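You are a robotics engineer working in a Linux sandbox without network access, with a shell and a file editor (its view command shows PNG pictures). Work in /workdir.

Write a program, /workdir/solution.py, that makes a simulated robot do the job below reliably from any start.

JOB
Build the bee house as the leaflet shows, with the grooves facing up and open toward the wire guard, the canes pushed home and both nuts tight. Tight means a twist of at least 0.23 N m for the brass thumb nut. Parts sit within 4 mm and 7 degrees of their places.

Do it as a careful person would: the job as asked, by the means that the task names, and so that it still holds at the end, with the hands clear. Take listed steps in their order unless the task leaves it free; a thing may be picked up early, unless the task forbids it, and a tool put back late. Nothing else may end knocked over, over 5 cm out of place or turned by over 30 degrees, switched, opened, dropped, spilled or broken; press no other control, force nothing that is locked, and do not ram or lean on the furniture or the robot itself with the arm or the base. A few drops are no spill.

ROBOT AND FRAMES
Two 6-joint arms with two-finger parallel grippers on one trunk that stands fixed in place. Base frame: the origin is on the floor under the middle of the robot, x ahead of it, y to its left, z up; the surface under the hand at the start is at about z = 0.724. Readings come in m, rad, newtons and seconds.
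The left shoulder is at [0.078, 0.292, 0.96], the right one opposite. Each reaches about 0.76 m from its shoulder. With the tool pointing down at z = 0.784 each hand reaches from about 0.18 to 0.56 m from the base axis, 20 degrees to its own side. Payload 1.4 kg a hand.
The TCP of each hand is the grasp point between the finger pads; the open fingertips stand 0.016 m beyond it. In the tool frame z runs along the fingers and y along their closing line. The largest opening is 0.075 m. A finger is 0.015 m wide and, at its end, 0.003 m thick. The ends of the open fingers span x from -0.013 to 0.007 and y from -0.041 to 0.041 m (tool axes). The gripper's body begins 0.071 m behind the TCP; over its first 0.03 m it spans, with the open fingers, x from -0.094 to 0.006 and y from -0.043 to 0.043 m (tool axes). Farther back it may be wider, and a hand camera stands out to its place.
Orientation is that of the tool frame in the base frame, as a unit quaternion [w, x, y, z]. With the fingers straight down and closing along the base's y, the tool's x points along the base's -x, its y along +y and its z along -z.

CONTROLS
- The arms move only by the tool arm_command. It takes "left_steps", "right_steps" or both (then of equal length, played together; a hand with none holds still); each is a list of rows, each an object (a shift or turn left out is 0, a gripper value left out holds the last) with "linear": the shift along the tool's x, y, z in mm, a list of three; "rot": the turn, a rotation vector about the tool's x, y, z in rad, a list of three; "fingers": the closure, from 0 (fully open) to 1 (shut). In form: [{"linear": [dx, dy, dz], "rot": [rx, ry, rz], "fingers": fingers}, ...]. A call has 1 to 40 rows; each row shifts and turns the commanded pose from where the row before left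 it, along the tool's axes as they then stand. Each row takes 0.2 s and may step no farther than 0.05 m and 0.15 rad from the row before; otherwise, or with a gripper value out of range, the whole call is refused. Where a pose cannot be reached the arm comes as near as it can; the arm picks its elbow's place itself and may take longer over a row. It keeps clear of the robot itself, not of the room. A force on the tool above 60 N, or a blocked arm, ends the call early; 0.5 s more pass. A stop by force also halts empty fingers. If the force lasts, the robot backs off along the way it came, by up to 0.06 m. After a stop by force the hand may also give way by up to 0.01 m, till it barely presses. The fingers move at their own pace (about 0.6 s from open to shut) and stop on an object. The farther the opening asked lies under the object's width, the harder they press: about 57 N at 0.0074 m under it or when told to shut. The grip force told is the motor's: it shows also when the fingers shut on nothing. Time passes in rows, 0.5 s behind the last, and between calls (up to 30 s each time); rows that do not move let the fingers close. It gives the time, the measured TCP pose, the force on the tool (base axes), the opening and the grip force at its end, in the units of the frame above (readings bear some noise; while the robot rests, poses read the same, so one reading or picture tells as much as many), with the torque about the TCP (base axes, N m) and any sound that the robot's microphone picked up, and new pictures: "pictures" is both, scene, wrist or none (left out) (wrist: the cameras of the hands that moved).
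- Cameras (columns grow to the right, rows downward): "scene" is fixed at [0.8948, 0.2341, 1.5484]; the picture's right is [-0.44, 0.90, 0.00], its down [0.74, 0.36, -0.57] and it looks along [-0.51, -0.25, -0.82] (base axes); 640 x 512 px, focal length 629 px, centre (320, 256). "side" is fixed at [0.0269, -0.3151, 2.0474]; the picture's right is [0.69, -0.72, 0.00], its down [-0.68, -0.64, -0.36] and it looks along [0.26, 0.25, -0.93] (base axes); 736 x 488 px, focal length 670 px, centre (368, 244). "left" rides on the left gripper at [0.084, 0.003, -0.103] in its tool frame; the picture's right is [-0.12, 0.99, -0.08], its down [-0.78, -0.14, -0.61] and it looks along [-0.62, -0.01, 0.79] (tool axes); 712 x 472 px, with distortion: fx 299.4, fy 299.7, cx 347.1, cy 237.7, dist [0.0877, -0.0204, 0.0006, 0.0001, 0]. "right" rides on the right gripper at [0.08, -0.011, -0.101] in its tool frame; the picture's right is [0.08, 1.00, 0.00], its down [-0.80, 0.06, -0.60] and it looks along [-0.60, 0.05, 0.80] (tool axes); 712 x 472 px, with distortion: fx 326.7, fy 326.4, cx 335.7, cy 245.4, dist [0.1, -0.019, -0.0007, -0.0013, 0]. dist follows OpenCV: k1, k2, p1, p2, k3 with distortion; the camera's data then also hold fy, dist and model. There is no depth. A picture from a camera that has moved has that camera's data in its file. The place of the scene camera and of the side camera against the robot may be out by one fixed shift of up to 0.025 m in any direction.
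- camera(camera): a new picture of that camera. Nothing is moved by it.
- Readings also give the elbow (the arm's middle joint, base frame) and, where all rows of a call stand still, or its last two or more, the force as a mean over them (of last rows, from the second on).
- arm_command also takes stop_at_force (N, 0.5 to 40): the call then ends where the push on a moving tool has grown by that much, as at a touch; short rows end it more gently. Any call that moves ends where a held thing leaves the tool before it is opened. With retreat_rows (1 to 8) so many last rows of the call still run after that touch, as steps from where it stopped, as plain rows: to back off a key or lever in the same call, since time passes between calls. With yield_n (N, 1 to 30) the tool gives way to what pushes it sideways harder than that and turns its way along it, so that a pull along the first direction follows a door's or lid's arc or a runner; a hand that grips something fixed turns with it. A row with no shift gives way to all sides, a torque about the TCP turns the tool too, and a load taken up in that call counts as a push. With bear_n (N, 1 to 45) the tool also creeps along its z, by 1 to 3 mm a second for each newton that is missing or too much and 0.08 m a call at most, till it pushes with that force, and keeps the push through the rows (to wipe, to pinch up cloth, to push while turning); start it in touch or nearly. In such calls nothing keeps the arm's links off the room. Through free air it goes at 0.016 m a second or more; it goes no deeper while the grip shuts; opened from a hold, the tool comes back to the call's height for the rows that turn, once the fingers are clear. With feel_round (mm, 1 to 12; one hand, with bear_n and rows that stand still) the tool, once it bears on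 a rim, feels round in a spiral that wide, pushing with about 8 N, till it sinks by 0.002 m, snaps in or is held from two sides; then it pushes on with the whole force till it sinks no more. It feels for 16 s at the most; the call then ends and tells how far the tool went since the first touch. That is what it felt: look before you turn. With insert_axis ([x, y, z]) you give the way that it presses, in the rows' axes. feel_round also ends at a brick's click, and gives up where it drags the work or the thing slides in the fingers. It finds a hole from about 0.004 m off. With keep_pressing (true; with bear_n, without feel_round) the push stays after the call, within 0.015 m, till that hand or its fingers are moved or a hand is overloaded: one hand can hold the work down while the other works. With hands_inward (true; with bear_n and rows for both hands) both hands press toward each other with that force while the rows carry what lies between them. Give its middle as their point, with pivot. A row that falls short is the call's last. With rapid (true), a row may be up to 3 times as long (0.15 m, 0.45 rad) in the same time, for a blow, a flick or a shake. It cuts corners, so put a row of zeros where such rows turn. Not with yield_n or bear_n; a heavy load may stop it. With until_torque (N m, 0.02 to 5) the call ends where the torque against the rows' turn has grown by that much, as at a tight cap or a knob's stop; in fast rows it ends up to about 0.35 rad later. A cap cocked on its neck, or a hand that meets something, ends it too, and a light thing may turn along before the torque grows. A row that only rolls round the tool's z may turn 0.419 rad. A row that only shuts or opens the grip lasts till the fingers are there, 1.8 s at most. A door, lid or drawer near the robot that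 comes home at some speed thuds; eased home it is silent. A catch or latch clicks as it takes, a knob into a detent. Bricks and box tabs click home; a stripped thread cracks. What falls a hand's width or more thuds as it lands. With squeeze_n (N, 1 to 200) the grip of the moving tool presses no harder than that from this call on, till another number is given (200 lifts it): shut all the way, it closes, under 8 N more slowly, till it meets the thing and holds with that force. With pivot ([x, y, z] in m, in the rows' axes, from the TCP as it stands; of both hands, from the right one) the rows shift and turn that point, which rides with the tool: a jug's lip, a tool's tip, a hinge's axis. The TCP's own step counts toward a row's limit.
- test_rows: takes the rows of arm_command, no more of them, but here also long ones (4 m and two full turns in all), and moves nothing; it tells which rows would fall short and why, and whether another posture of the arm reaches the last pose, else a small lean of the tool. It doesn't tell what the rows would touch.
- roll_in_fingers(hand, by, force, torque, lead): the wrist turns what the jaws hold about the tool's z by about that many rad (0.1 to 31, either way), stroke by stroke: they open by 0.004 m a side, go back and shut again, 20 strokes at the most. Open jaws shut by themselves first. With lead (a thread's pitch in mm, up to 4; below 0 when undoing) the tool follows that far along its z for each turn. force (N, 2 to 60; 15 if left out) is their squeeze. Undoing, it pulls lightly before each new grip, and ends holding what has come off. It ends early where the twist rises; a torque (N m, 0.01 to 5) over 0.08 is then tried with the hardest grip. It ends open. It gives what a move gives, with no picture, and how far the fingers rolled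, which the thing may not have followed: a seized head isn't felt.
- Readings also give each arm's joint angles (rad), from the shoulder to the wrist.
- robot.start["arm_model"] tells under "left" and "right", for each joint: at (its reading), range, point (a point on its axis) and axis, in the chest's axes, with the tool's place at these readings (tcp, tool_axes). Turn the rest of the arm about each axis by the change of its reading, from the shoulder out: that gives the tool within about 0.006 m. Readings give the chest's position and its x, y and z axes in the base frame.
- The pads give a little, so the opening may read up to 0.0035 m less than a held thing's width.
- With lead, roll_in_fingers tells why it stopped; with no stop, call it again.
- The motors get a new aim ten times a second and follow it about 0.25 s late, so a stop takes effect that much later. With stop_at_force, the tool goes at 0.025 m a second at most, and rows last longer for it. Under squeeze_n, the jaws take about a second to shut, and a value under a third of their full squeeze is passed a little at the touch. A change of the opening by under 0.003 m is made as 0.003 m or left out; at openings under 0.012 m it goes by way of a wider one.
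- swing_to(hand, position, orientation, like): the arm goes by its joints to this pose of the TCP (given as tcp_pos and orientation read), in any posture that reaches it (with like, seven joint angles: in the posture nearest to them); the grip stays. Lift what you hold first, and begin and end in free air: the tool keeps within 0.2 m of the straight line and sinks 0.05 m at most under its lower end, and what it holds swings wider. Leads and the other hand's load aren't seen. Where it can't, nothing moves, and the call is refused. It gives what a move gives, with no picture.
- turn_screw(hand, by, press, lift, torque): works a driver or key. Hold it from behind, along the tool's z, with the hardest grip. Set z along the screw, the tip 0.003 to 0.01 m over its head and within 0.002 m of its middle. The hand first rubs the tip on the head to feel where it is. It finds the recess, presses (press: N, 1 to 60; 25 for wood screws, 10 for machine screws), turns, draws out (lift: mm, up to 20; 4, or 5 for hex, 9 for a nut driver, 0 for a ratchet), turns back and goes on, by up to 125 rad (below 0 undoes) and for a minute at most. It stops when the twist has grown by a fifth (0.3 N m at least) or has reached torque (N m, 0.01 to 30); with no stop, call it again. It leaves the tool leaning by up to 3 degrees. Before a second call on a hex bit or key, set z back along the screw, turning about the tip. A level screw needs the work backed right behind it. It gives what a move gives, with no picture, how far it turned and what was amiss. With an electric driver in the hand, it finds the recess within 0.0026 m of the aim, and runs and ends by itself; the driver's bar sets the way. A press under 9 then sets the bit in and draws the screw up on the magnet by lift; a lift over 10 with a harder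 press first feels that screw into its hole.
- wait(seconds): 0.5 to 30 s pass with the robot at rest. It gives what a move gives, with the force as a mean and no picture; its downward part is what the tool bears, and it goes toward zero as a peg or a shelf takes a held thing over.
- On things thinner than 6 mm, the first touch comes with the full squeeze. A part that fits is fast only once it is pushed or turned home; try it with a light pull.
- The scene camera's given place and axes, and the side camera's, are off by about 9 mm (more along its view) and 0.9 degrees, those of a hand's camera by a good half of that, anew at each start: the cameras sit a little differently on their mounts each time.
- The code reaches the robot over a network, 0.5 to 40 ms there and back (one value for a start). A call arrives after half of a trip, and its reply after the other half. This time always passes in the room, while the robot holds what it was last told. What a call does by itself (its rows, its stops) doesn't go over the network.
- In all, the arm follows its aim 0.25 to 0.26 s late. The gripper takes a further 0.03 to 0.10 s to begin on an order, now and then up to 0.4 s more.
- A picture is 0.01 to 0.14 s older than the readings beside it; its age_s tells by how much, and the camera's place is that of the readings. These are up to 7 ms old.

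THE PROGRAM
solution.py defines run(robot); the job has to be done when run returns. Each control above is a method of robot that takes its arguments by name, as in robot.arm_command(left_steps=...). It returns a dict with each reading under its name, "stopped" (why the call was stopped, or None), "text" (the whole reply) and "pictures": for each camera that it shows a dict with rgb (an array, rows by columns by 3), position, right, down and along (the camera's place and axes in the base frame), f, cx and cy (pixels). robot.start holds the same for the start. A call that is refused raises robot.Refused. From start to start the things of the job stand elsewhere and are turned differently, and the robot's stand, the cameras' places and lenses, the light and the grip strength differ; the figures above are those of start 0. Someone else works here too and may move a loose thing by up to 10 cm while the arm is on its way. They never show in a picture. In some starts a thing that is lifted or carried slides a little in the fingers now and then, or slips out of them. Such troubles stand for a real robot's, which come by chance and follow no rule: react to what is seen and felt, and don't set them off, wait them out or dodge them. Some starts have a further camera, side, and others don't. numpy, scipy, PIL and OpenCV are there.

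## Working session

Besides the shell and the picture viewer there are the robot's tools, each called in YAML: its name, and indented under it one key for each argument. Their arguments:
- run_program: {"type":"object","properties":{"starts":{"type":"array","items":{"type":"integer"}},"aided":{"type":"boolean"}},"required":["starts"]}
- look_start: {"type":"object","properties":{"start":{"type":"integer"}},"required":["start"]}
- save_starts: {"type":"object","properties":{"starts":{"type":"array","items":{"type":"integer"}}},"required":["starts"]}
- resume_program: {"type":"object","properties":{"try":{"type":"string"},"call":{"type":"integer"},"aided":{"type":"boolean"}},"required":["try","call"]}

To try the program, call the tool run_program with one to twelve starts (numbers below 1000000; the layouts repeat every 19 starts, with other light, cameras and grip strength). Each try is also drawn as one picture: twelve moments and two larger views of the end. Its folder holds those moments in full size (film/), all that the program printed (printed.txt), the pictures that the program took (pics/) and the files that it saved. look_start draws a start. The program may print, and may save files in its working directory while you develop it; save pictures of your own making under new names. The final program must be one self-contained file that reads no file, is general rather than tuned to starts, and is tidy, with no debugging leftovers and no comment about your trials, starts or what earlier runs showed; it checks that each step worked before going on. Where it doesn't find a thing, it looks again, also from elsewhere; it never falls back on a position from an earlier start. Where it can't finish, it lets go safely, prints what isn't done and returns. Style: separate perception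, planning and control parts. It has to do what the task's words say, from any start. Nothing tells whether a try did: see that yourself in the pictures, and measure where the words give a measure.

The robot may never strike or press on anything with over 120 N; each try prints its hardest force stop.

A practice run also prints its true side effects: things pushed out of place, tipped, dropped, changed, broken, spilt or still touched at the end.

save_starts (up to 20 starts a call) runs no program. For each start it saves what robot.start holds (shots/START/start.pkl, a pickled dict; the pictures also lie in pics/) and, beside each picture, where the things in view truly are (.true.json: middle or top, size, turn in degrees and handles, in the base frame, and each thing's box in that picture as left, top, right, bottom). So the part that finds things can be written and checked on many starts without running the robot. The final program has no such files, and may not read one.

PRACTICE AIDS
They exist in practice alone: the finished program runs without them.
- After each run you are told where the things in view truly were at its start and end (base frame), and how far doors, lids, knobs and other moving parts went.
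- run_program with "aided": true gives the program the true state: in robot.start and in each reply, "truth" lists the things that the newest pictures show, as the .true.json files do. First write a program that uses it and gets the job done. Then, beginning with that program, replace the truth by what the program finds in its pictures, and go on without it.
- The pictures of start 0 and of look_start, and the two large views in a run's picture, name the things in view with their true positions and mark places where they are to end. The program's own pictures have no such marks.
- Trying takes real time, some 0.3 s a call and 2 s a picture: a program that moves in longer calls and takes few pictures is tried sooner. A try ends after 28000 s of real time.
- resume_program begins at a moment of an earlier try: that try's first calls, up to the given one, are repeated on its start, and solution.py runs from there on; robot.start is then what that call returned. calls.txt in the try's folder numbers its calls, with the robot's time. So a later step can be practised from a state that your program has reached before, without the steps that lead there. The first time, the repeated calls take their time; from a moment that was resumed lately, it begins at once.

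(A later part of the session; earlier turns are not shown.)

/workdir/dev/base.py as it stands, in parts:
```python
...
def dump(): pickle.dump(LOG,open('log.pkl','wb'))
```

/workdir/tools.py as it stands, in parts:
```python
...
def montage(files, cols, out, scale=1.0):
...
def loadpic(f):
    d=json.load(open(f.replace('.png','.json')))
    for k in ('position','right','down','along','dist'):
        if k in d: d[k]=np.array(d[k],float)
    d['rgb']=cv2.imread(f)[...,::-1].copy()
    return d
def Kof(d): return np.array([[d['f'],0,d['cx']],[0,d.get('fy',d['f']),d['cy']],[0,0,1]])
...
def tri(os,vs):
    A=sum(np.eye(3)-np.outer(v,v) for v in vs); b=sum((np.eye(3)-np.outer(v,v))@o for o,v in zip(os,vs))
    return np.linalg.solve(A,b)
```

```bash
cd /workdir; grep -c . runs/005_start0/printed.txt; grep unreach runs/005_start0/printed.txt; cat >> tools.py <<'E'
def logpics(run):
    L=pickle.load(open(f'runs/{run}/log.pkl','rb'))
    out=[]
    for e in L:
        p=e['r'].get('pictures',{}).get(e['side'])
        if p is not None: out.append((e,p))
    return out
def lab(rgb,t,flip=True):
    im=rgb[::-1,::-1,::-1].copy() if flip else rgb[...,::-1].copy()
    cv2.putText(im,str(t),(5,25),0,0.8,(0,255,255),2); return im
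E
python3 -c "
from tools import *
P=logpics('005_start0');print(len(P))
ims=[lab(p['rgb'],i) for i,(e,p) in enumerate(P)]
montage(ims[:48],6,'tmp/a.png',0.46)
montage(ims[48:],6,'tmp/b.png',0.46)
"
```

```text
82
unreachable right [ 0.45 -0.06  0.9 ] [0.5051 1.0442 0.5768 1.5205 1.5708 0.5051]
unreachable right [ 0.56 -0.06  0.92] None
79
```

View /workdir/tmp/a.png

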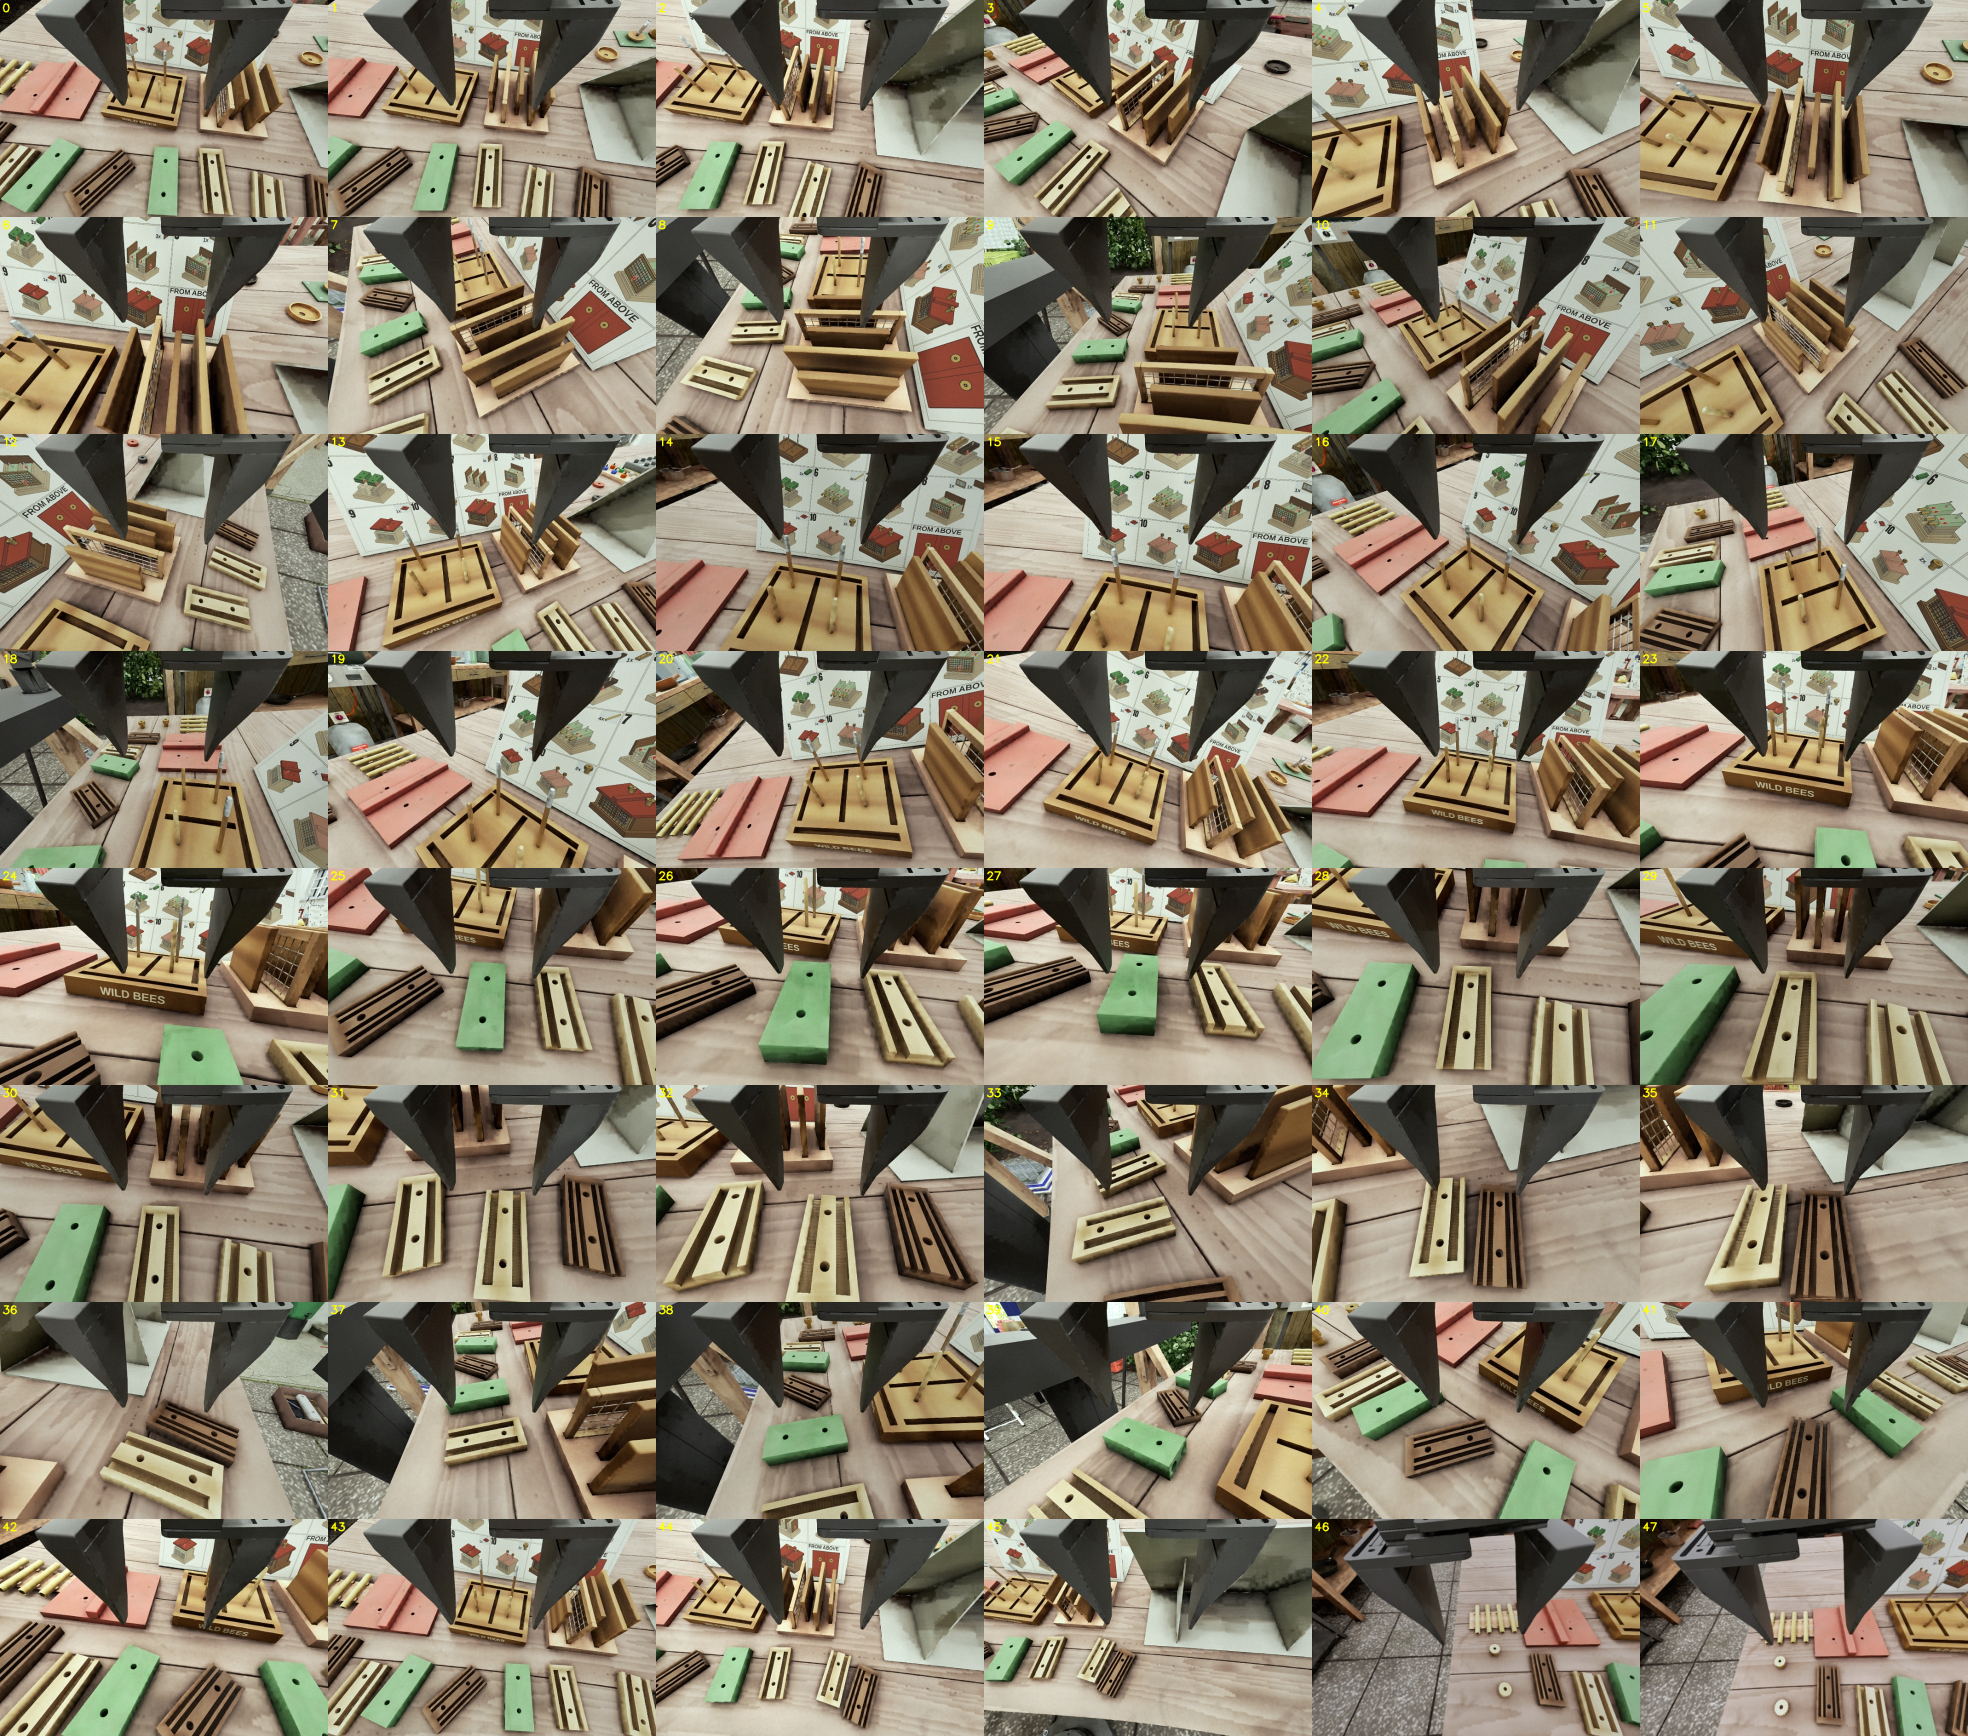

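View /workdir/tmp/b.png

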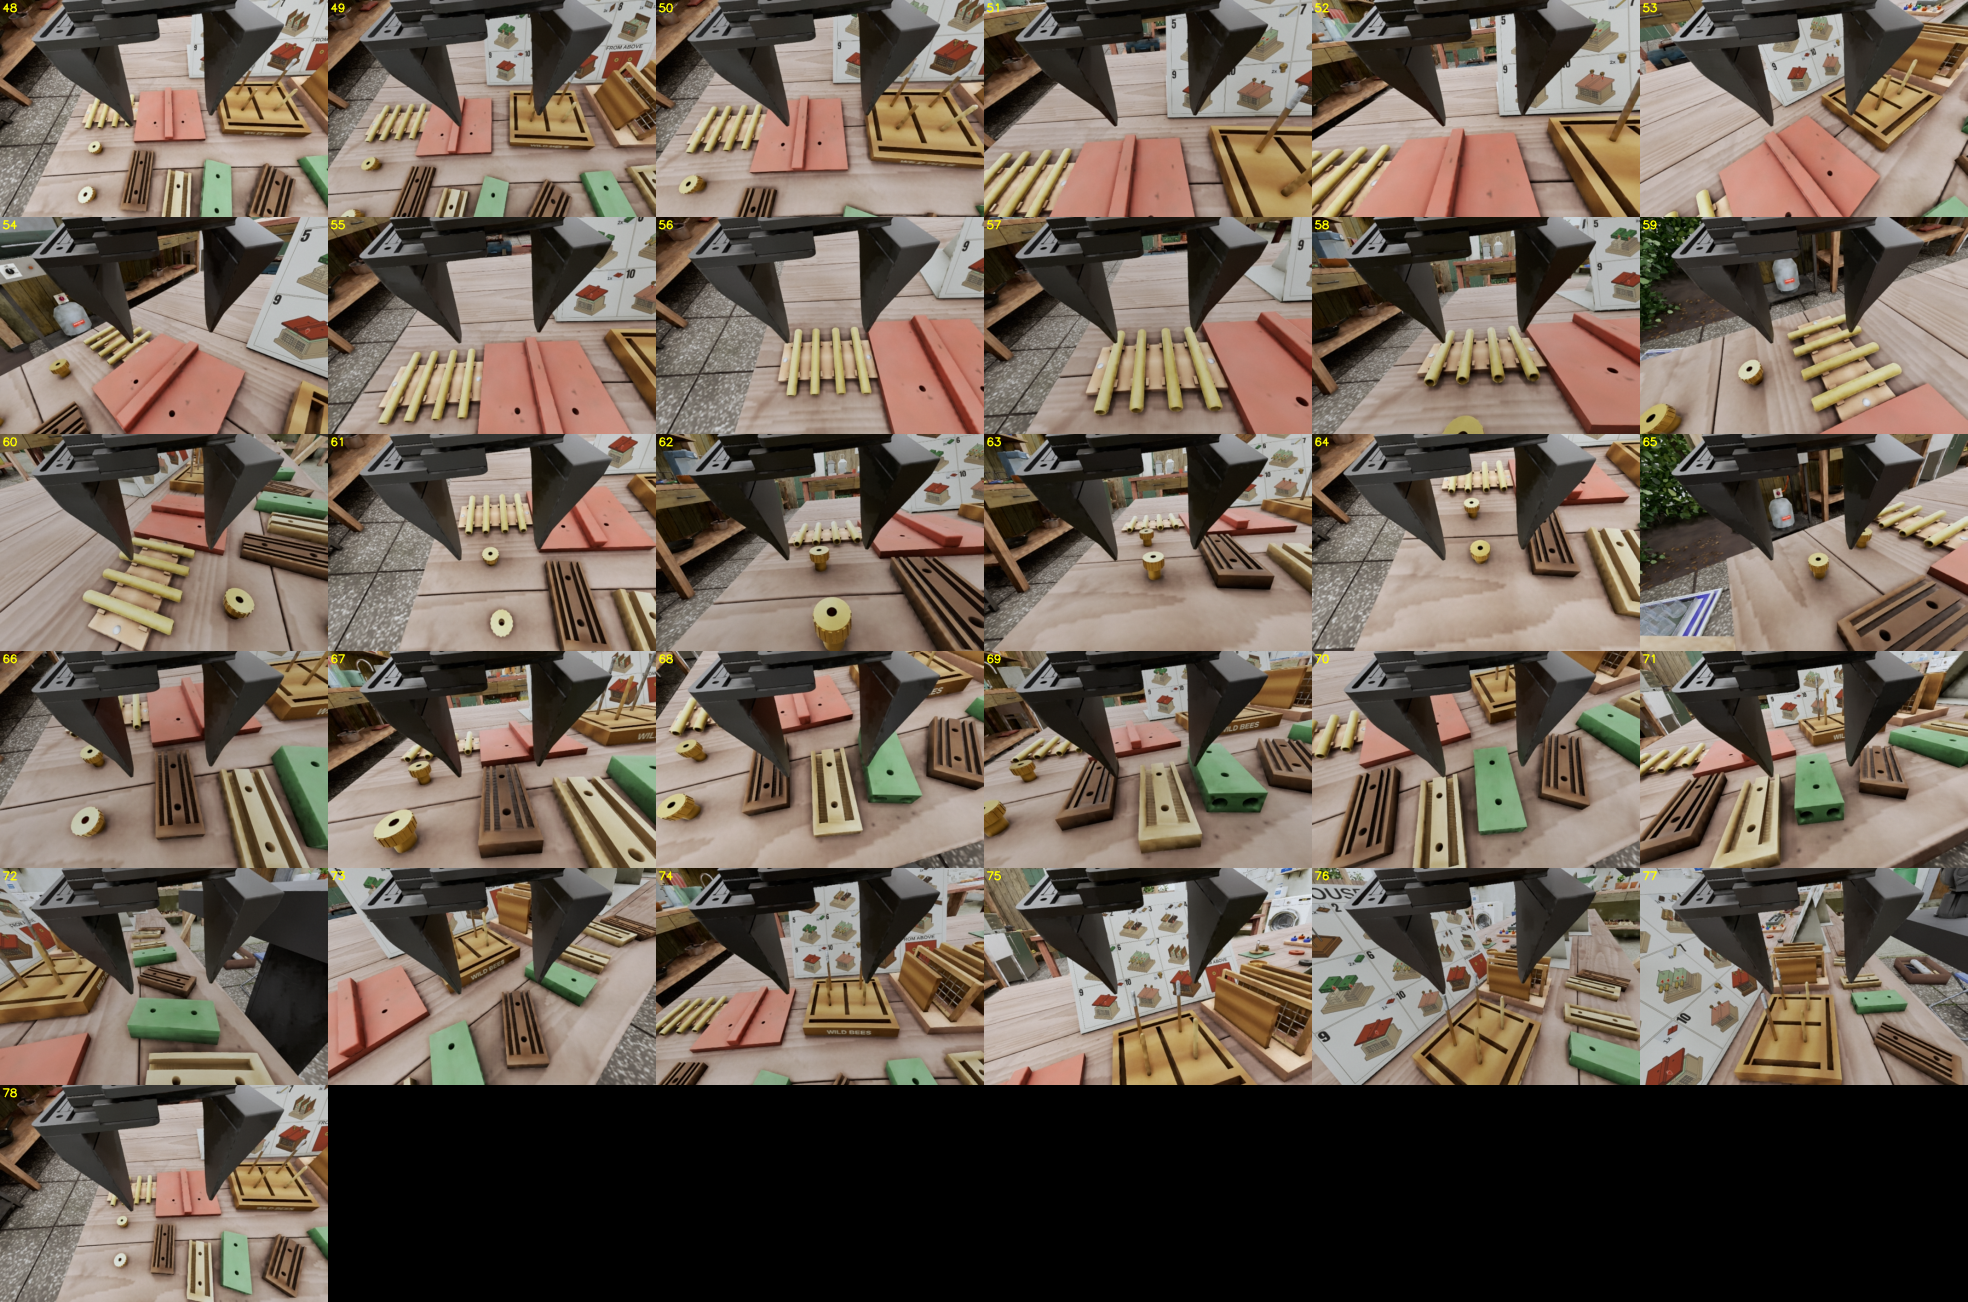

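```bash
cd /workdir; python3 -c "
from tools import *
P=logpics('005_start0')
ims=[lab(p['rgb'],i) for i,(e,p) in enumerate(P)]
montage([ims[i] for i in (14,20,23,32)],2,'tmp/a.png',1.4)
montage([ims[i] for i in (57,62,69,9)],2,'tmp/b.png',1.4)
"
```

```text
(no output)
```

View /workdir/tmp/a.png

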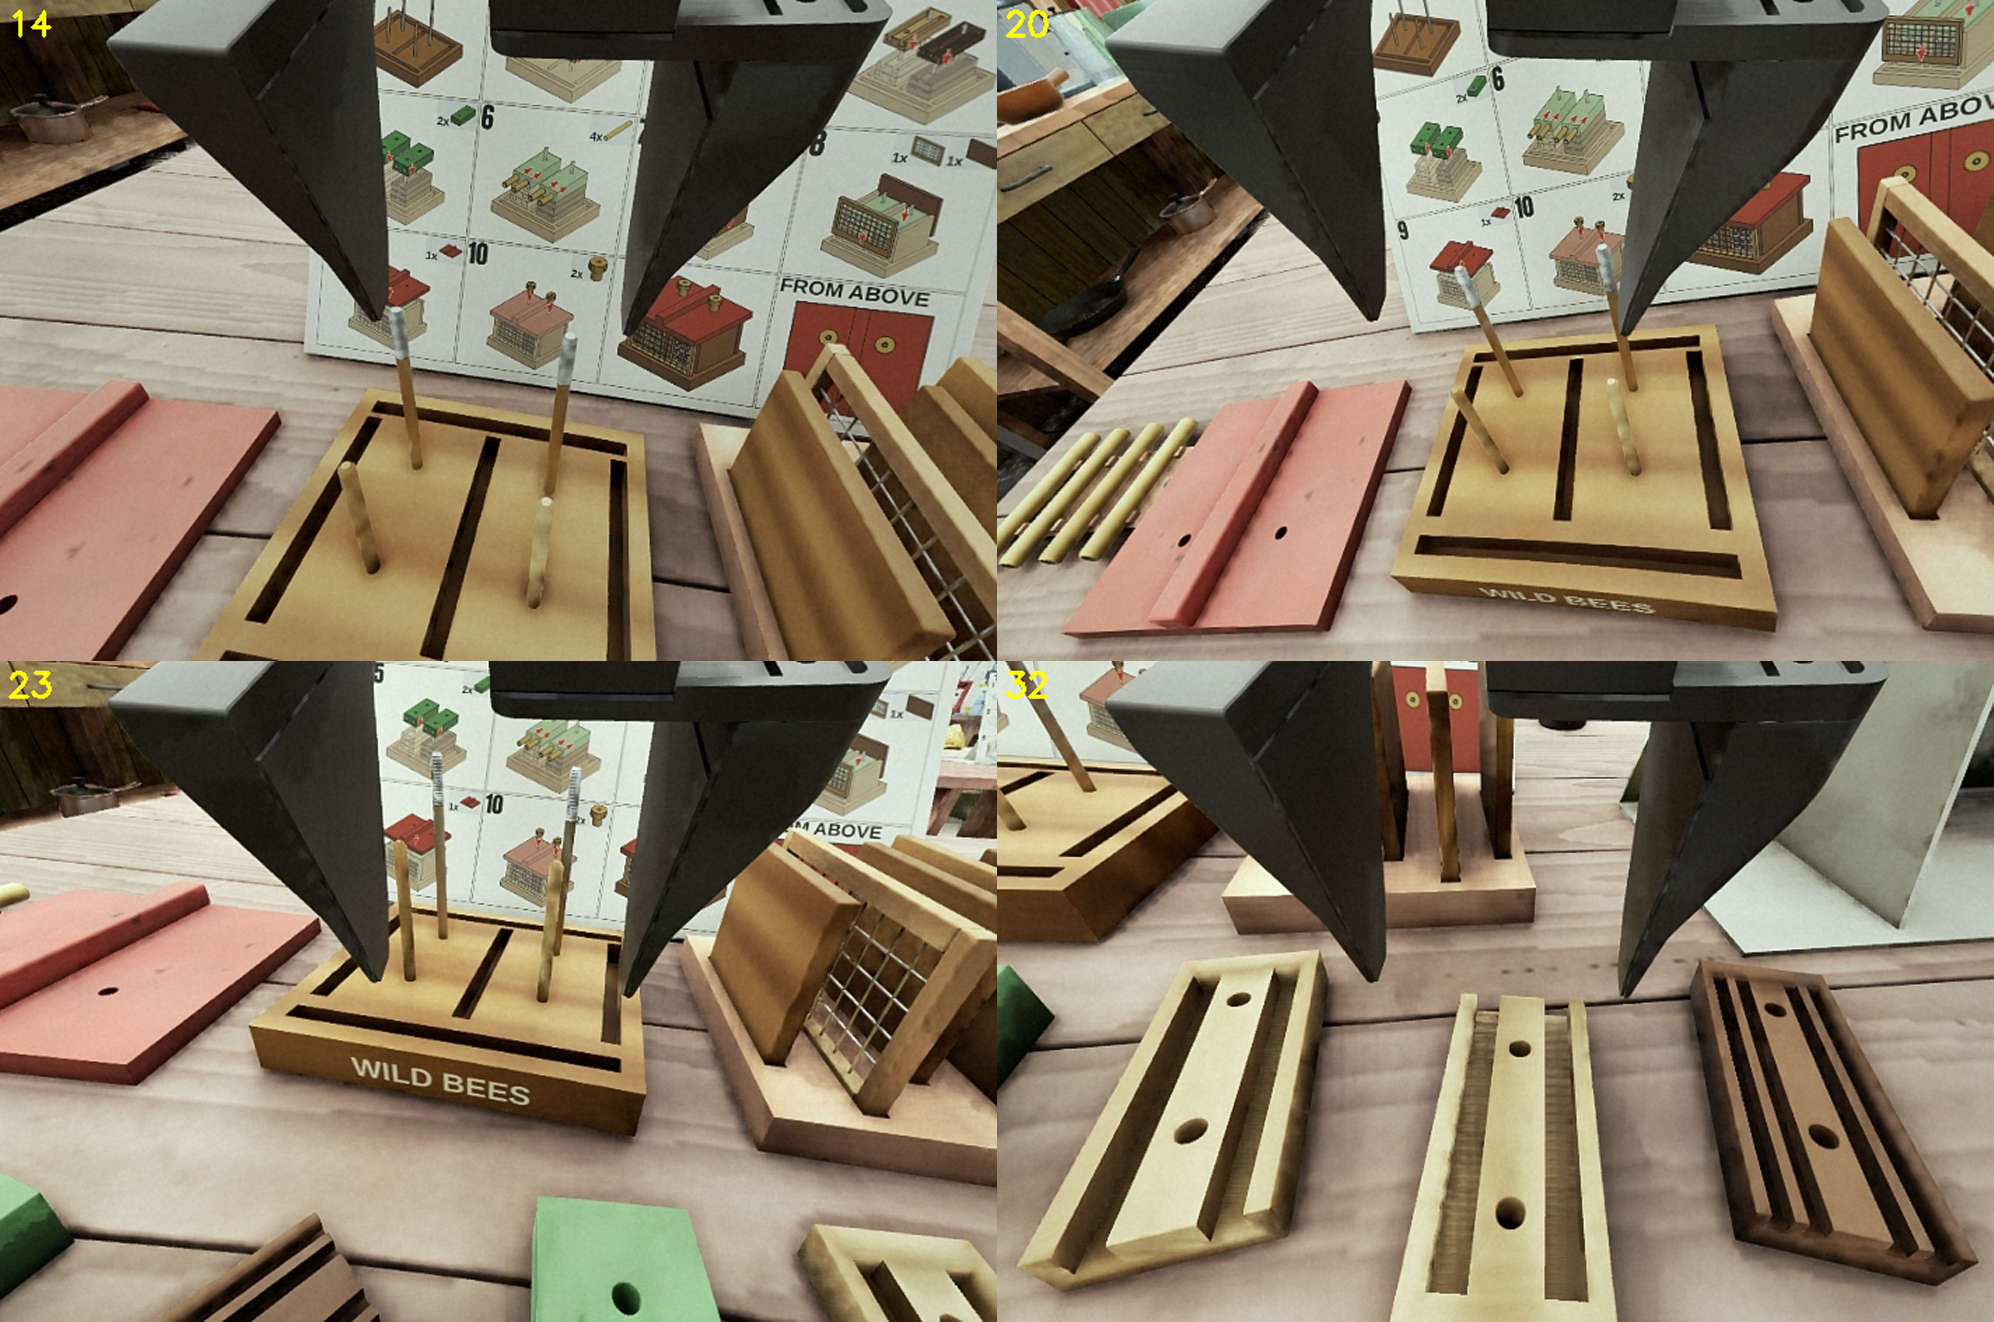

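View /workdir/tmp/b.png

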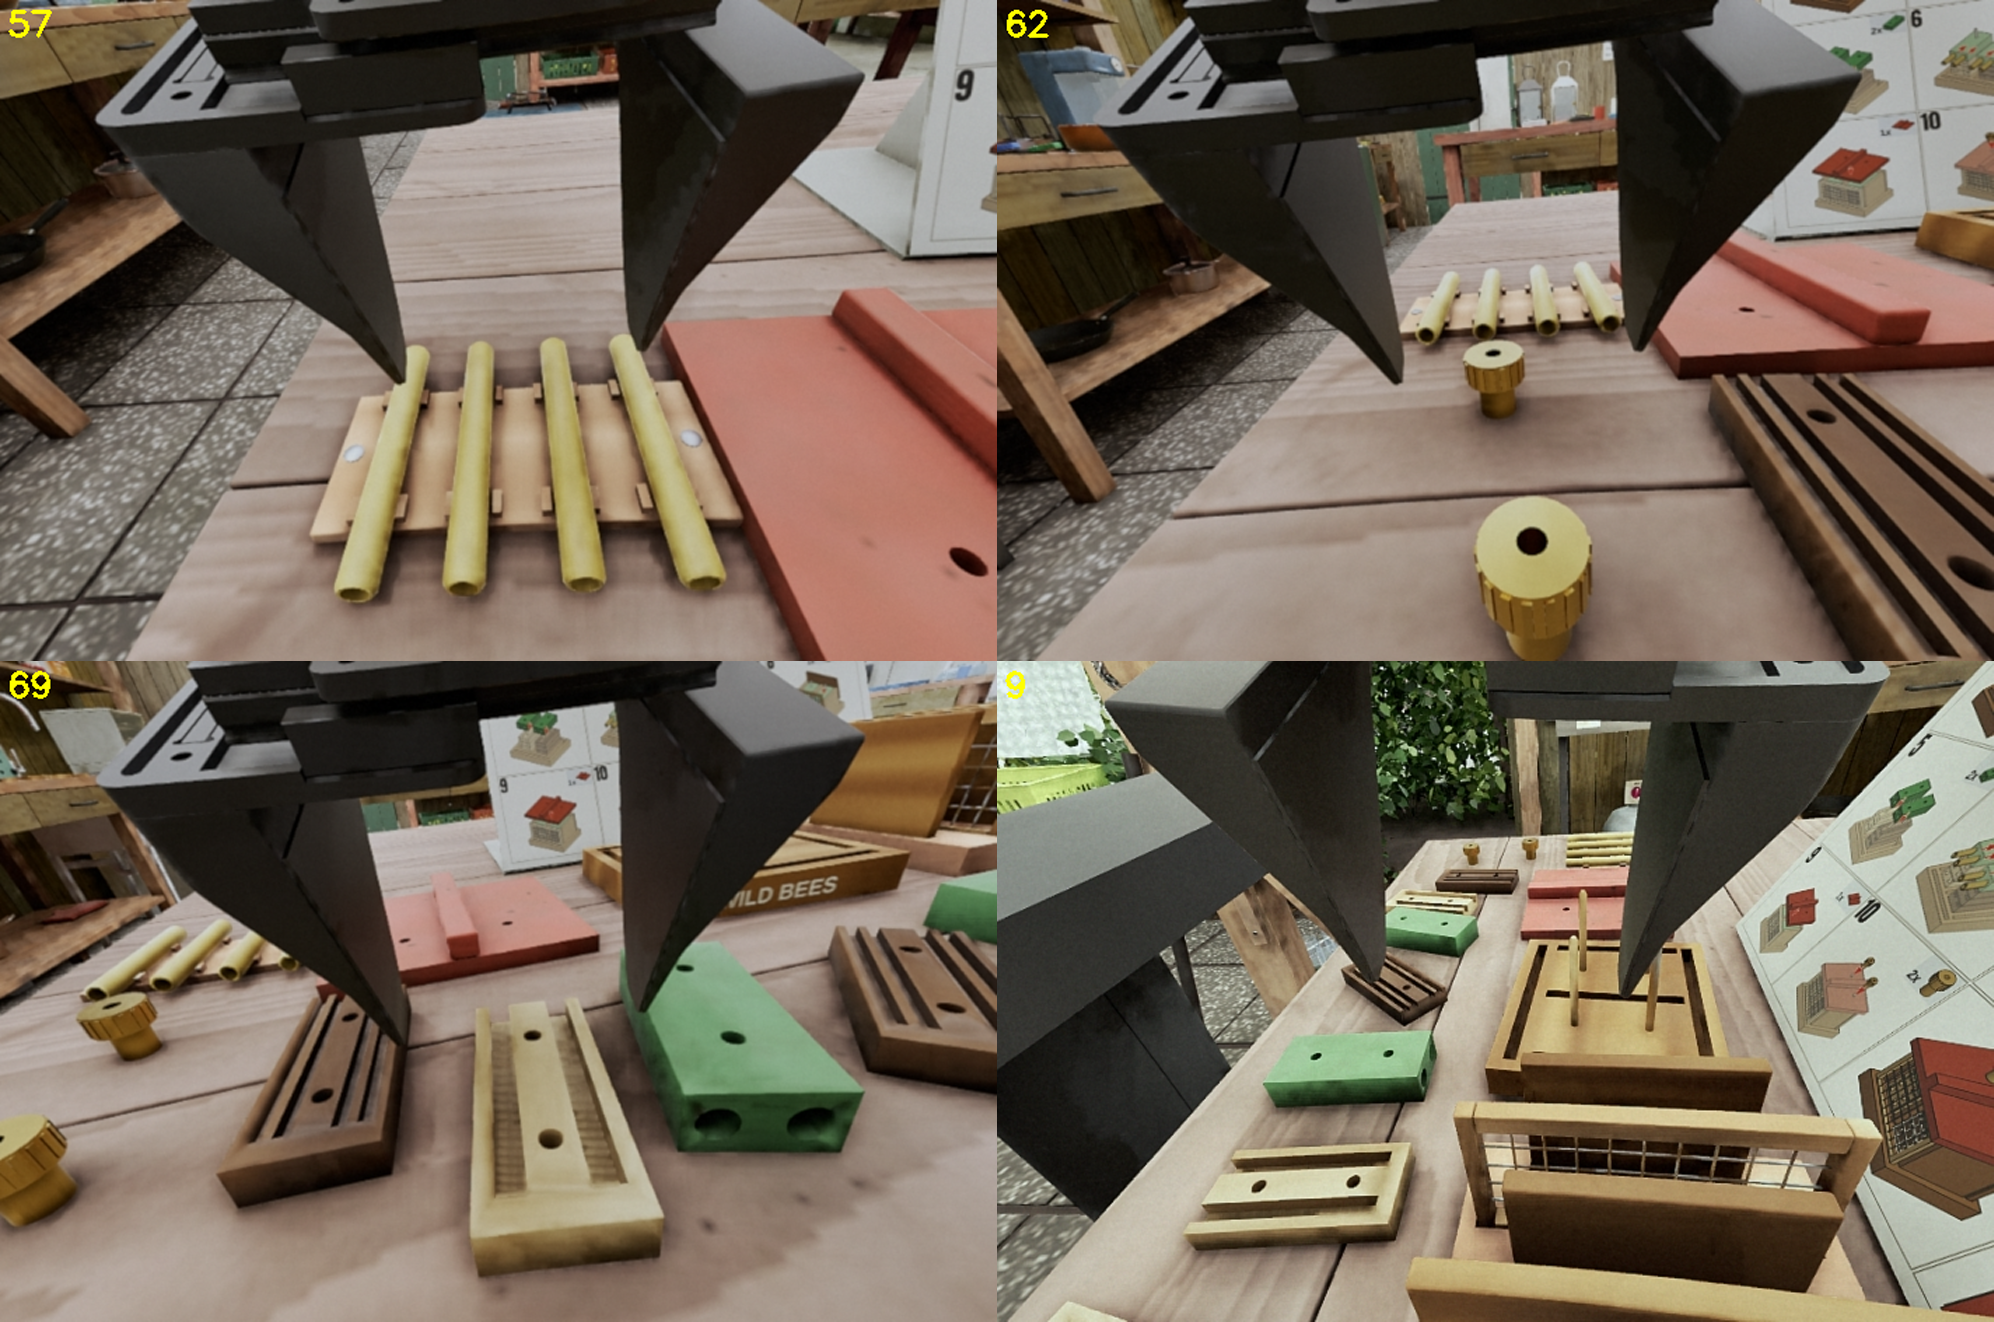

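```bash
cd /workdir; cat > sfm.py <<'E'
import sys
from tools import *
from scipy.spatial.transform import Rotation as Rot
import scipy.sparse as sp, scipy.sparse.linalg as spl
np.set_printoptions(precision=4,suppress=True,linewidth=200)
def camR(p):
    R=np.stack([p['right'],p['down'],p['along']],1); U,_,V=np.linalg.svd(R); return U@V
def norm(p,uv):
    return cv2.undistortPointsIter(np.array(uv,float).reshape(-1,1,2),Kof(p),p['dist'],None,None,(3,30,1e-9)).reshape(-1,2)
def skew(v):
    S=np.zeros(v.shape[:-1]+(3,3));S[...,0,1]=-v[...,2];S[...,0,2]=v[...,1];S[...,1,0]=v[...,2];S[...,1,2]=-v[...,0];S[...,2,0]=-v[...,1];S[...,2,1]=v[...,0];return S
def sfm(run):
    P=logpics(run); n=len(P)
    sift=cv2.SIFT_create(contrastThreshold=0.015,enable_precise_upscale=True)
    masks={}
    for side in ('left','right'):
        g=[cv2.cvtColor(p['rgb'],cv2.COLOR_RGB2GRAY) for e,p in P if e['side']==side]
        if g: masks[side]=cv2.erode((np.percentile(g,80,axis=0)>100).astype(np.uint8),np.ones((11,11)))
    F=[]
    for e,p in P:
        k,d=sift.detectAndCompute(cv2.cvtColor(p['rgb'],cv2.COLOR_RGB2GRAY),masks[e['side']])
        d=np.sqrt(d/d.sum(1,keepdims=True))
        F.append((norm(p,[x.pt for x in k]),d))
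    Rs=np.array([camR(p) for e,p in P]);Ts=np.array([p['position'] for e,p in P])
    parent={}
    def find(a):
        while parent.setdefault(a,a)!=a: a=parent[a]
        return a
    for i in range(n):
        for j in range(i):
            if np.linalg.norm(Ts[i]-Ts[j])>0.3 or Rs[i][:,2]@Rs[j][:,2]<0.55: continue
            S=F[i][1]@F[j][1].T
            b=S.argmax(1);s1=S[np.arange(len(b)),b];back=S.argmax(0);S[np.arange(len(b)),b]=0;s2=S.max(1)
            a=np.nonzero((np.sqrt(np.maximum(2-2*s1,0))<0.75*np.sqrt(2-2*s2))&(back[b]==np.arange(len(b))))[0];b=b[a]
            if len(a)<20: continue
            va=np.c_[F[i][0][a],np.ones(len(a))]@Rs[i].T;vb=np.c_[F[j][0][b],np.ones(len(a))]@Rs[j].T
            t=Ts[i]-Ts[j];nn=np.cross(t,va);nn/=np.linalg.norm(nn,axis=1)[:,None]
            g=np.abs((nn*vb).sum(1))<(0.08 if P[i][0]['side']==P[j][0]['side'] else 0.2)
            a=a[g];b=b[g]
            if len(a)<20: continue
            E,inl=cv2.findEssentialMat(F[i][0][a],F[j][0][b],np.eye(3),cv2.USAC_MAGSAC,0.999,0.8/320)
            if inl is None or inl.sum()<18: continue
            for x,y in zip(a[inl[:,0]>0],b[inl[:,0]>0]): parent[find((i,x))]=find((j,y))
    T={}
    for a in list(parent): T.setdefault(find(a),[]).append(a)
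    tr=[t for t in T.values() if len(t)>=3 and len(set(i for i,_ in t))==len(t)]
    X=[];ci=[];pi=[];ob=[]
    for t in tr:
        vs=[Rs[i]@np.r_[F[i][0][k],1] for i,k in t];vs=[v/np.linalg.norm(v) for v in vs]
        x=tri([Ts[i] for i,k in t],vs)
        d=[(x-Ts[i])@v for (i,k),v in zip(t,vs)]
        if min(d)<0.05 or max(d)>3: continue
        if max(np.linalg.norm(x-Ts[i]-dd*v)/dd for (i,k),v,dd in zip(t,vs,d))>0.12: continue
        for i,k in t: ci.append(i);pi.append(len(X));ob.append(F[i][0][k])
        X.append(x)
    X=np.array(X);ci=np.array(ci);pi=np.array(pi);ob=np.array(ob);print(len(X),len(ob))
    R0=Rs.copy();T0=Ts.copy();X0=X.copy()
    for it,c in enumerate([20,10,10,5,5,3,3,2,2,1,1,1,.7,.7,.5,.5,.5,.5,.5,.5,.5,.5]):
        C=np.einsum('nji,nj->ni',Rs[ci],X[pi]-Ts[ci]);z=np.maximum(C[:,2],0.02)
        r=320*(C[:,:2]/z[:,None]-ob);e=np.linalg.norm(r,axis=1);w=1/np.sqrt(1+(e/c)**2)/0.3
        D=np.zeros((len(z),2,3));D[:,0,0]=D[:,1,1]=1/z;D[:,:,2]=-C[:,:2]/z[:,None]**2;D*=320*w[:,None,None]
        JX=D@Rs[ci].transpose(0,2,1);Jr=D@skew(C)
        m=len(z);rows=np.repeat(np.arange(2*m),9);cols=np.repeat(np.c_[ci[:,None]*6+np.arange(6),6*n+pi[:,None]*3+np.arange(3)],2,axis=0).ravel()
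        J=sp.csr_matrix((np.concatenate([-JX,Jr,JX],2).ravel(),(rows,cols)),shape=(2*m,6*n+3*len(X)))
        pw=np.r_[np.tile([1/.02**2]*3+[1/.1**2]*3,n),np.full(3*len(X),1/.1**2)]
        pr=np.r_[np.c_[Ts-T0,Rot.from_matrix(R0.transpose(0,2,1)@Rs).as_rotvec()].ravel(),np.zeros(3*len(X))]
        H=(J.T@J+sp.diags(pw)).tocsr();g=J.T@(r*w[:,None]).ravel()+pw*pr
        A=H[:6*n,:6*n].toarray();B=H[:6*n,6*n:];Db=H[6*n:,6*n:].tobsr((3,3));Di=sp.bsr_matrix((np.linalg.inv(Db.data),Db.indices,Db.indptr))
        S=A-(B@Di@B.T).toarray();dc=-np.linalg.solve(S,g[:6*n]-B@(Di@g[6*n:]));dx=-Di@(g[6*n:]+B.T@dc)
        dc=dc.reshape(n,6);Ts=Ts+dc[:,:3];Rs=Rs@Rot.from_rotvec(dc[:,3:]).as_matrix();X=X+dx.reshape(-1,3)
    print('median px',np.median(e),(e<1).mean());cnt=np.bincount(ci,e<1,n).astype(int);print(cnt)
    good=np.bincount(pi,e>1)==0
    pickle.dump(dict(R=Rs,T=Ts,X=X[good],cnt=cnt,cov=np.linalg.inv(S),S=S,Xall=X,ci=ci,pi=pi,ob=ob,e=e),open(f'tmp/sfm_{run}.pkl','wb'))
if __name__=='__main__':
    for r in sys.argv[1:]: sfm(r)
E
time python3 sfm.py 005_start0
```

```text
4344 21983
median px 0.14894221708258798 0.9331756357185098
[ 254  248  241  151  134  131  162   97   51   56  147  105   79  193  239  238  173  121   31  156  229  231  209  139   80   80   48   39   85   26  114   35   11   22   58   39    6   23   23
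   10   59   35   74  181  204   86 1449 1726 1206  598  549  239  175  135   85  725 1378  688  415   15    0 1512  368  304 1161    1  296   28   21   40   31   39    0   43  260  181  140   61
 1492]
real	0m23.799s
user	0m38.409s
sys	0m1.950s
```

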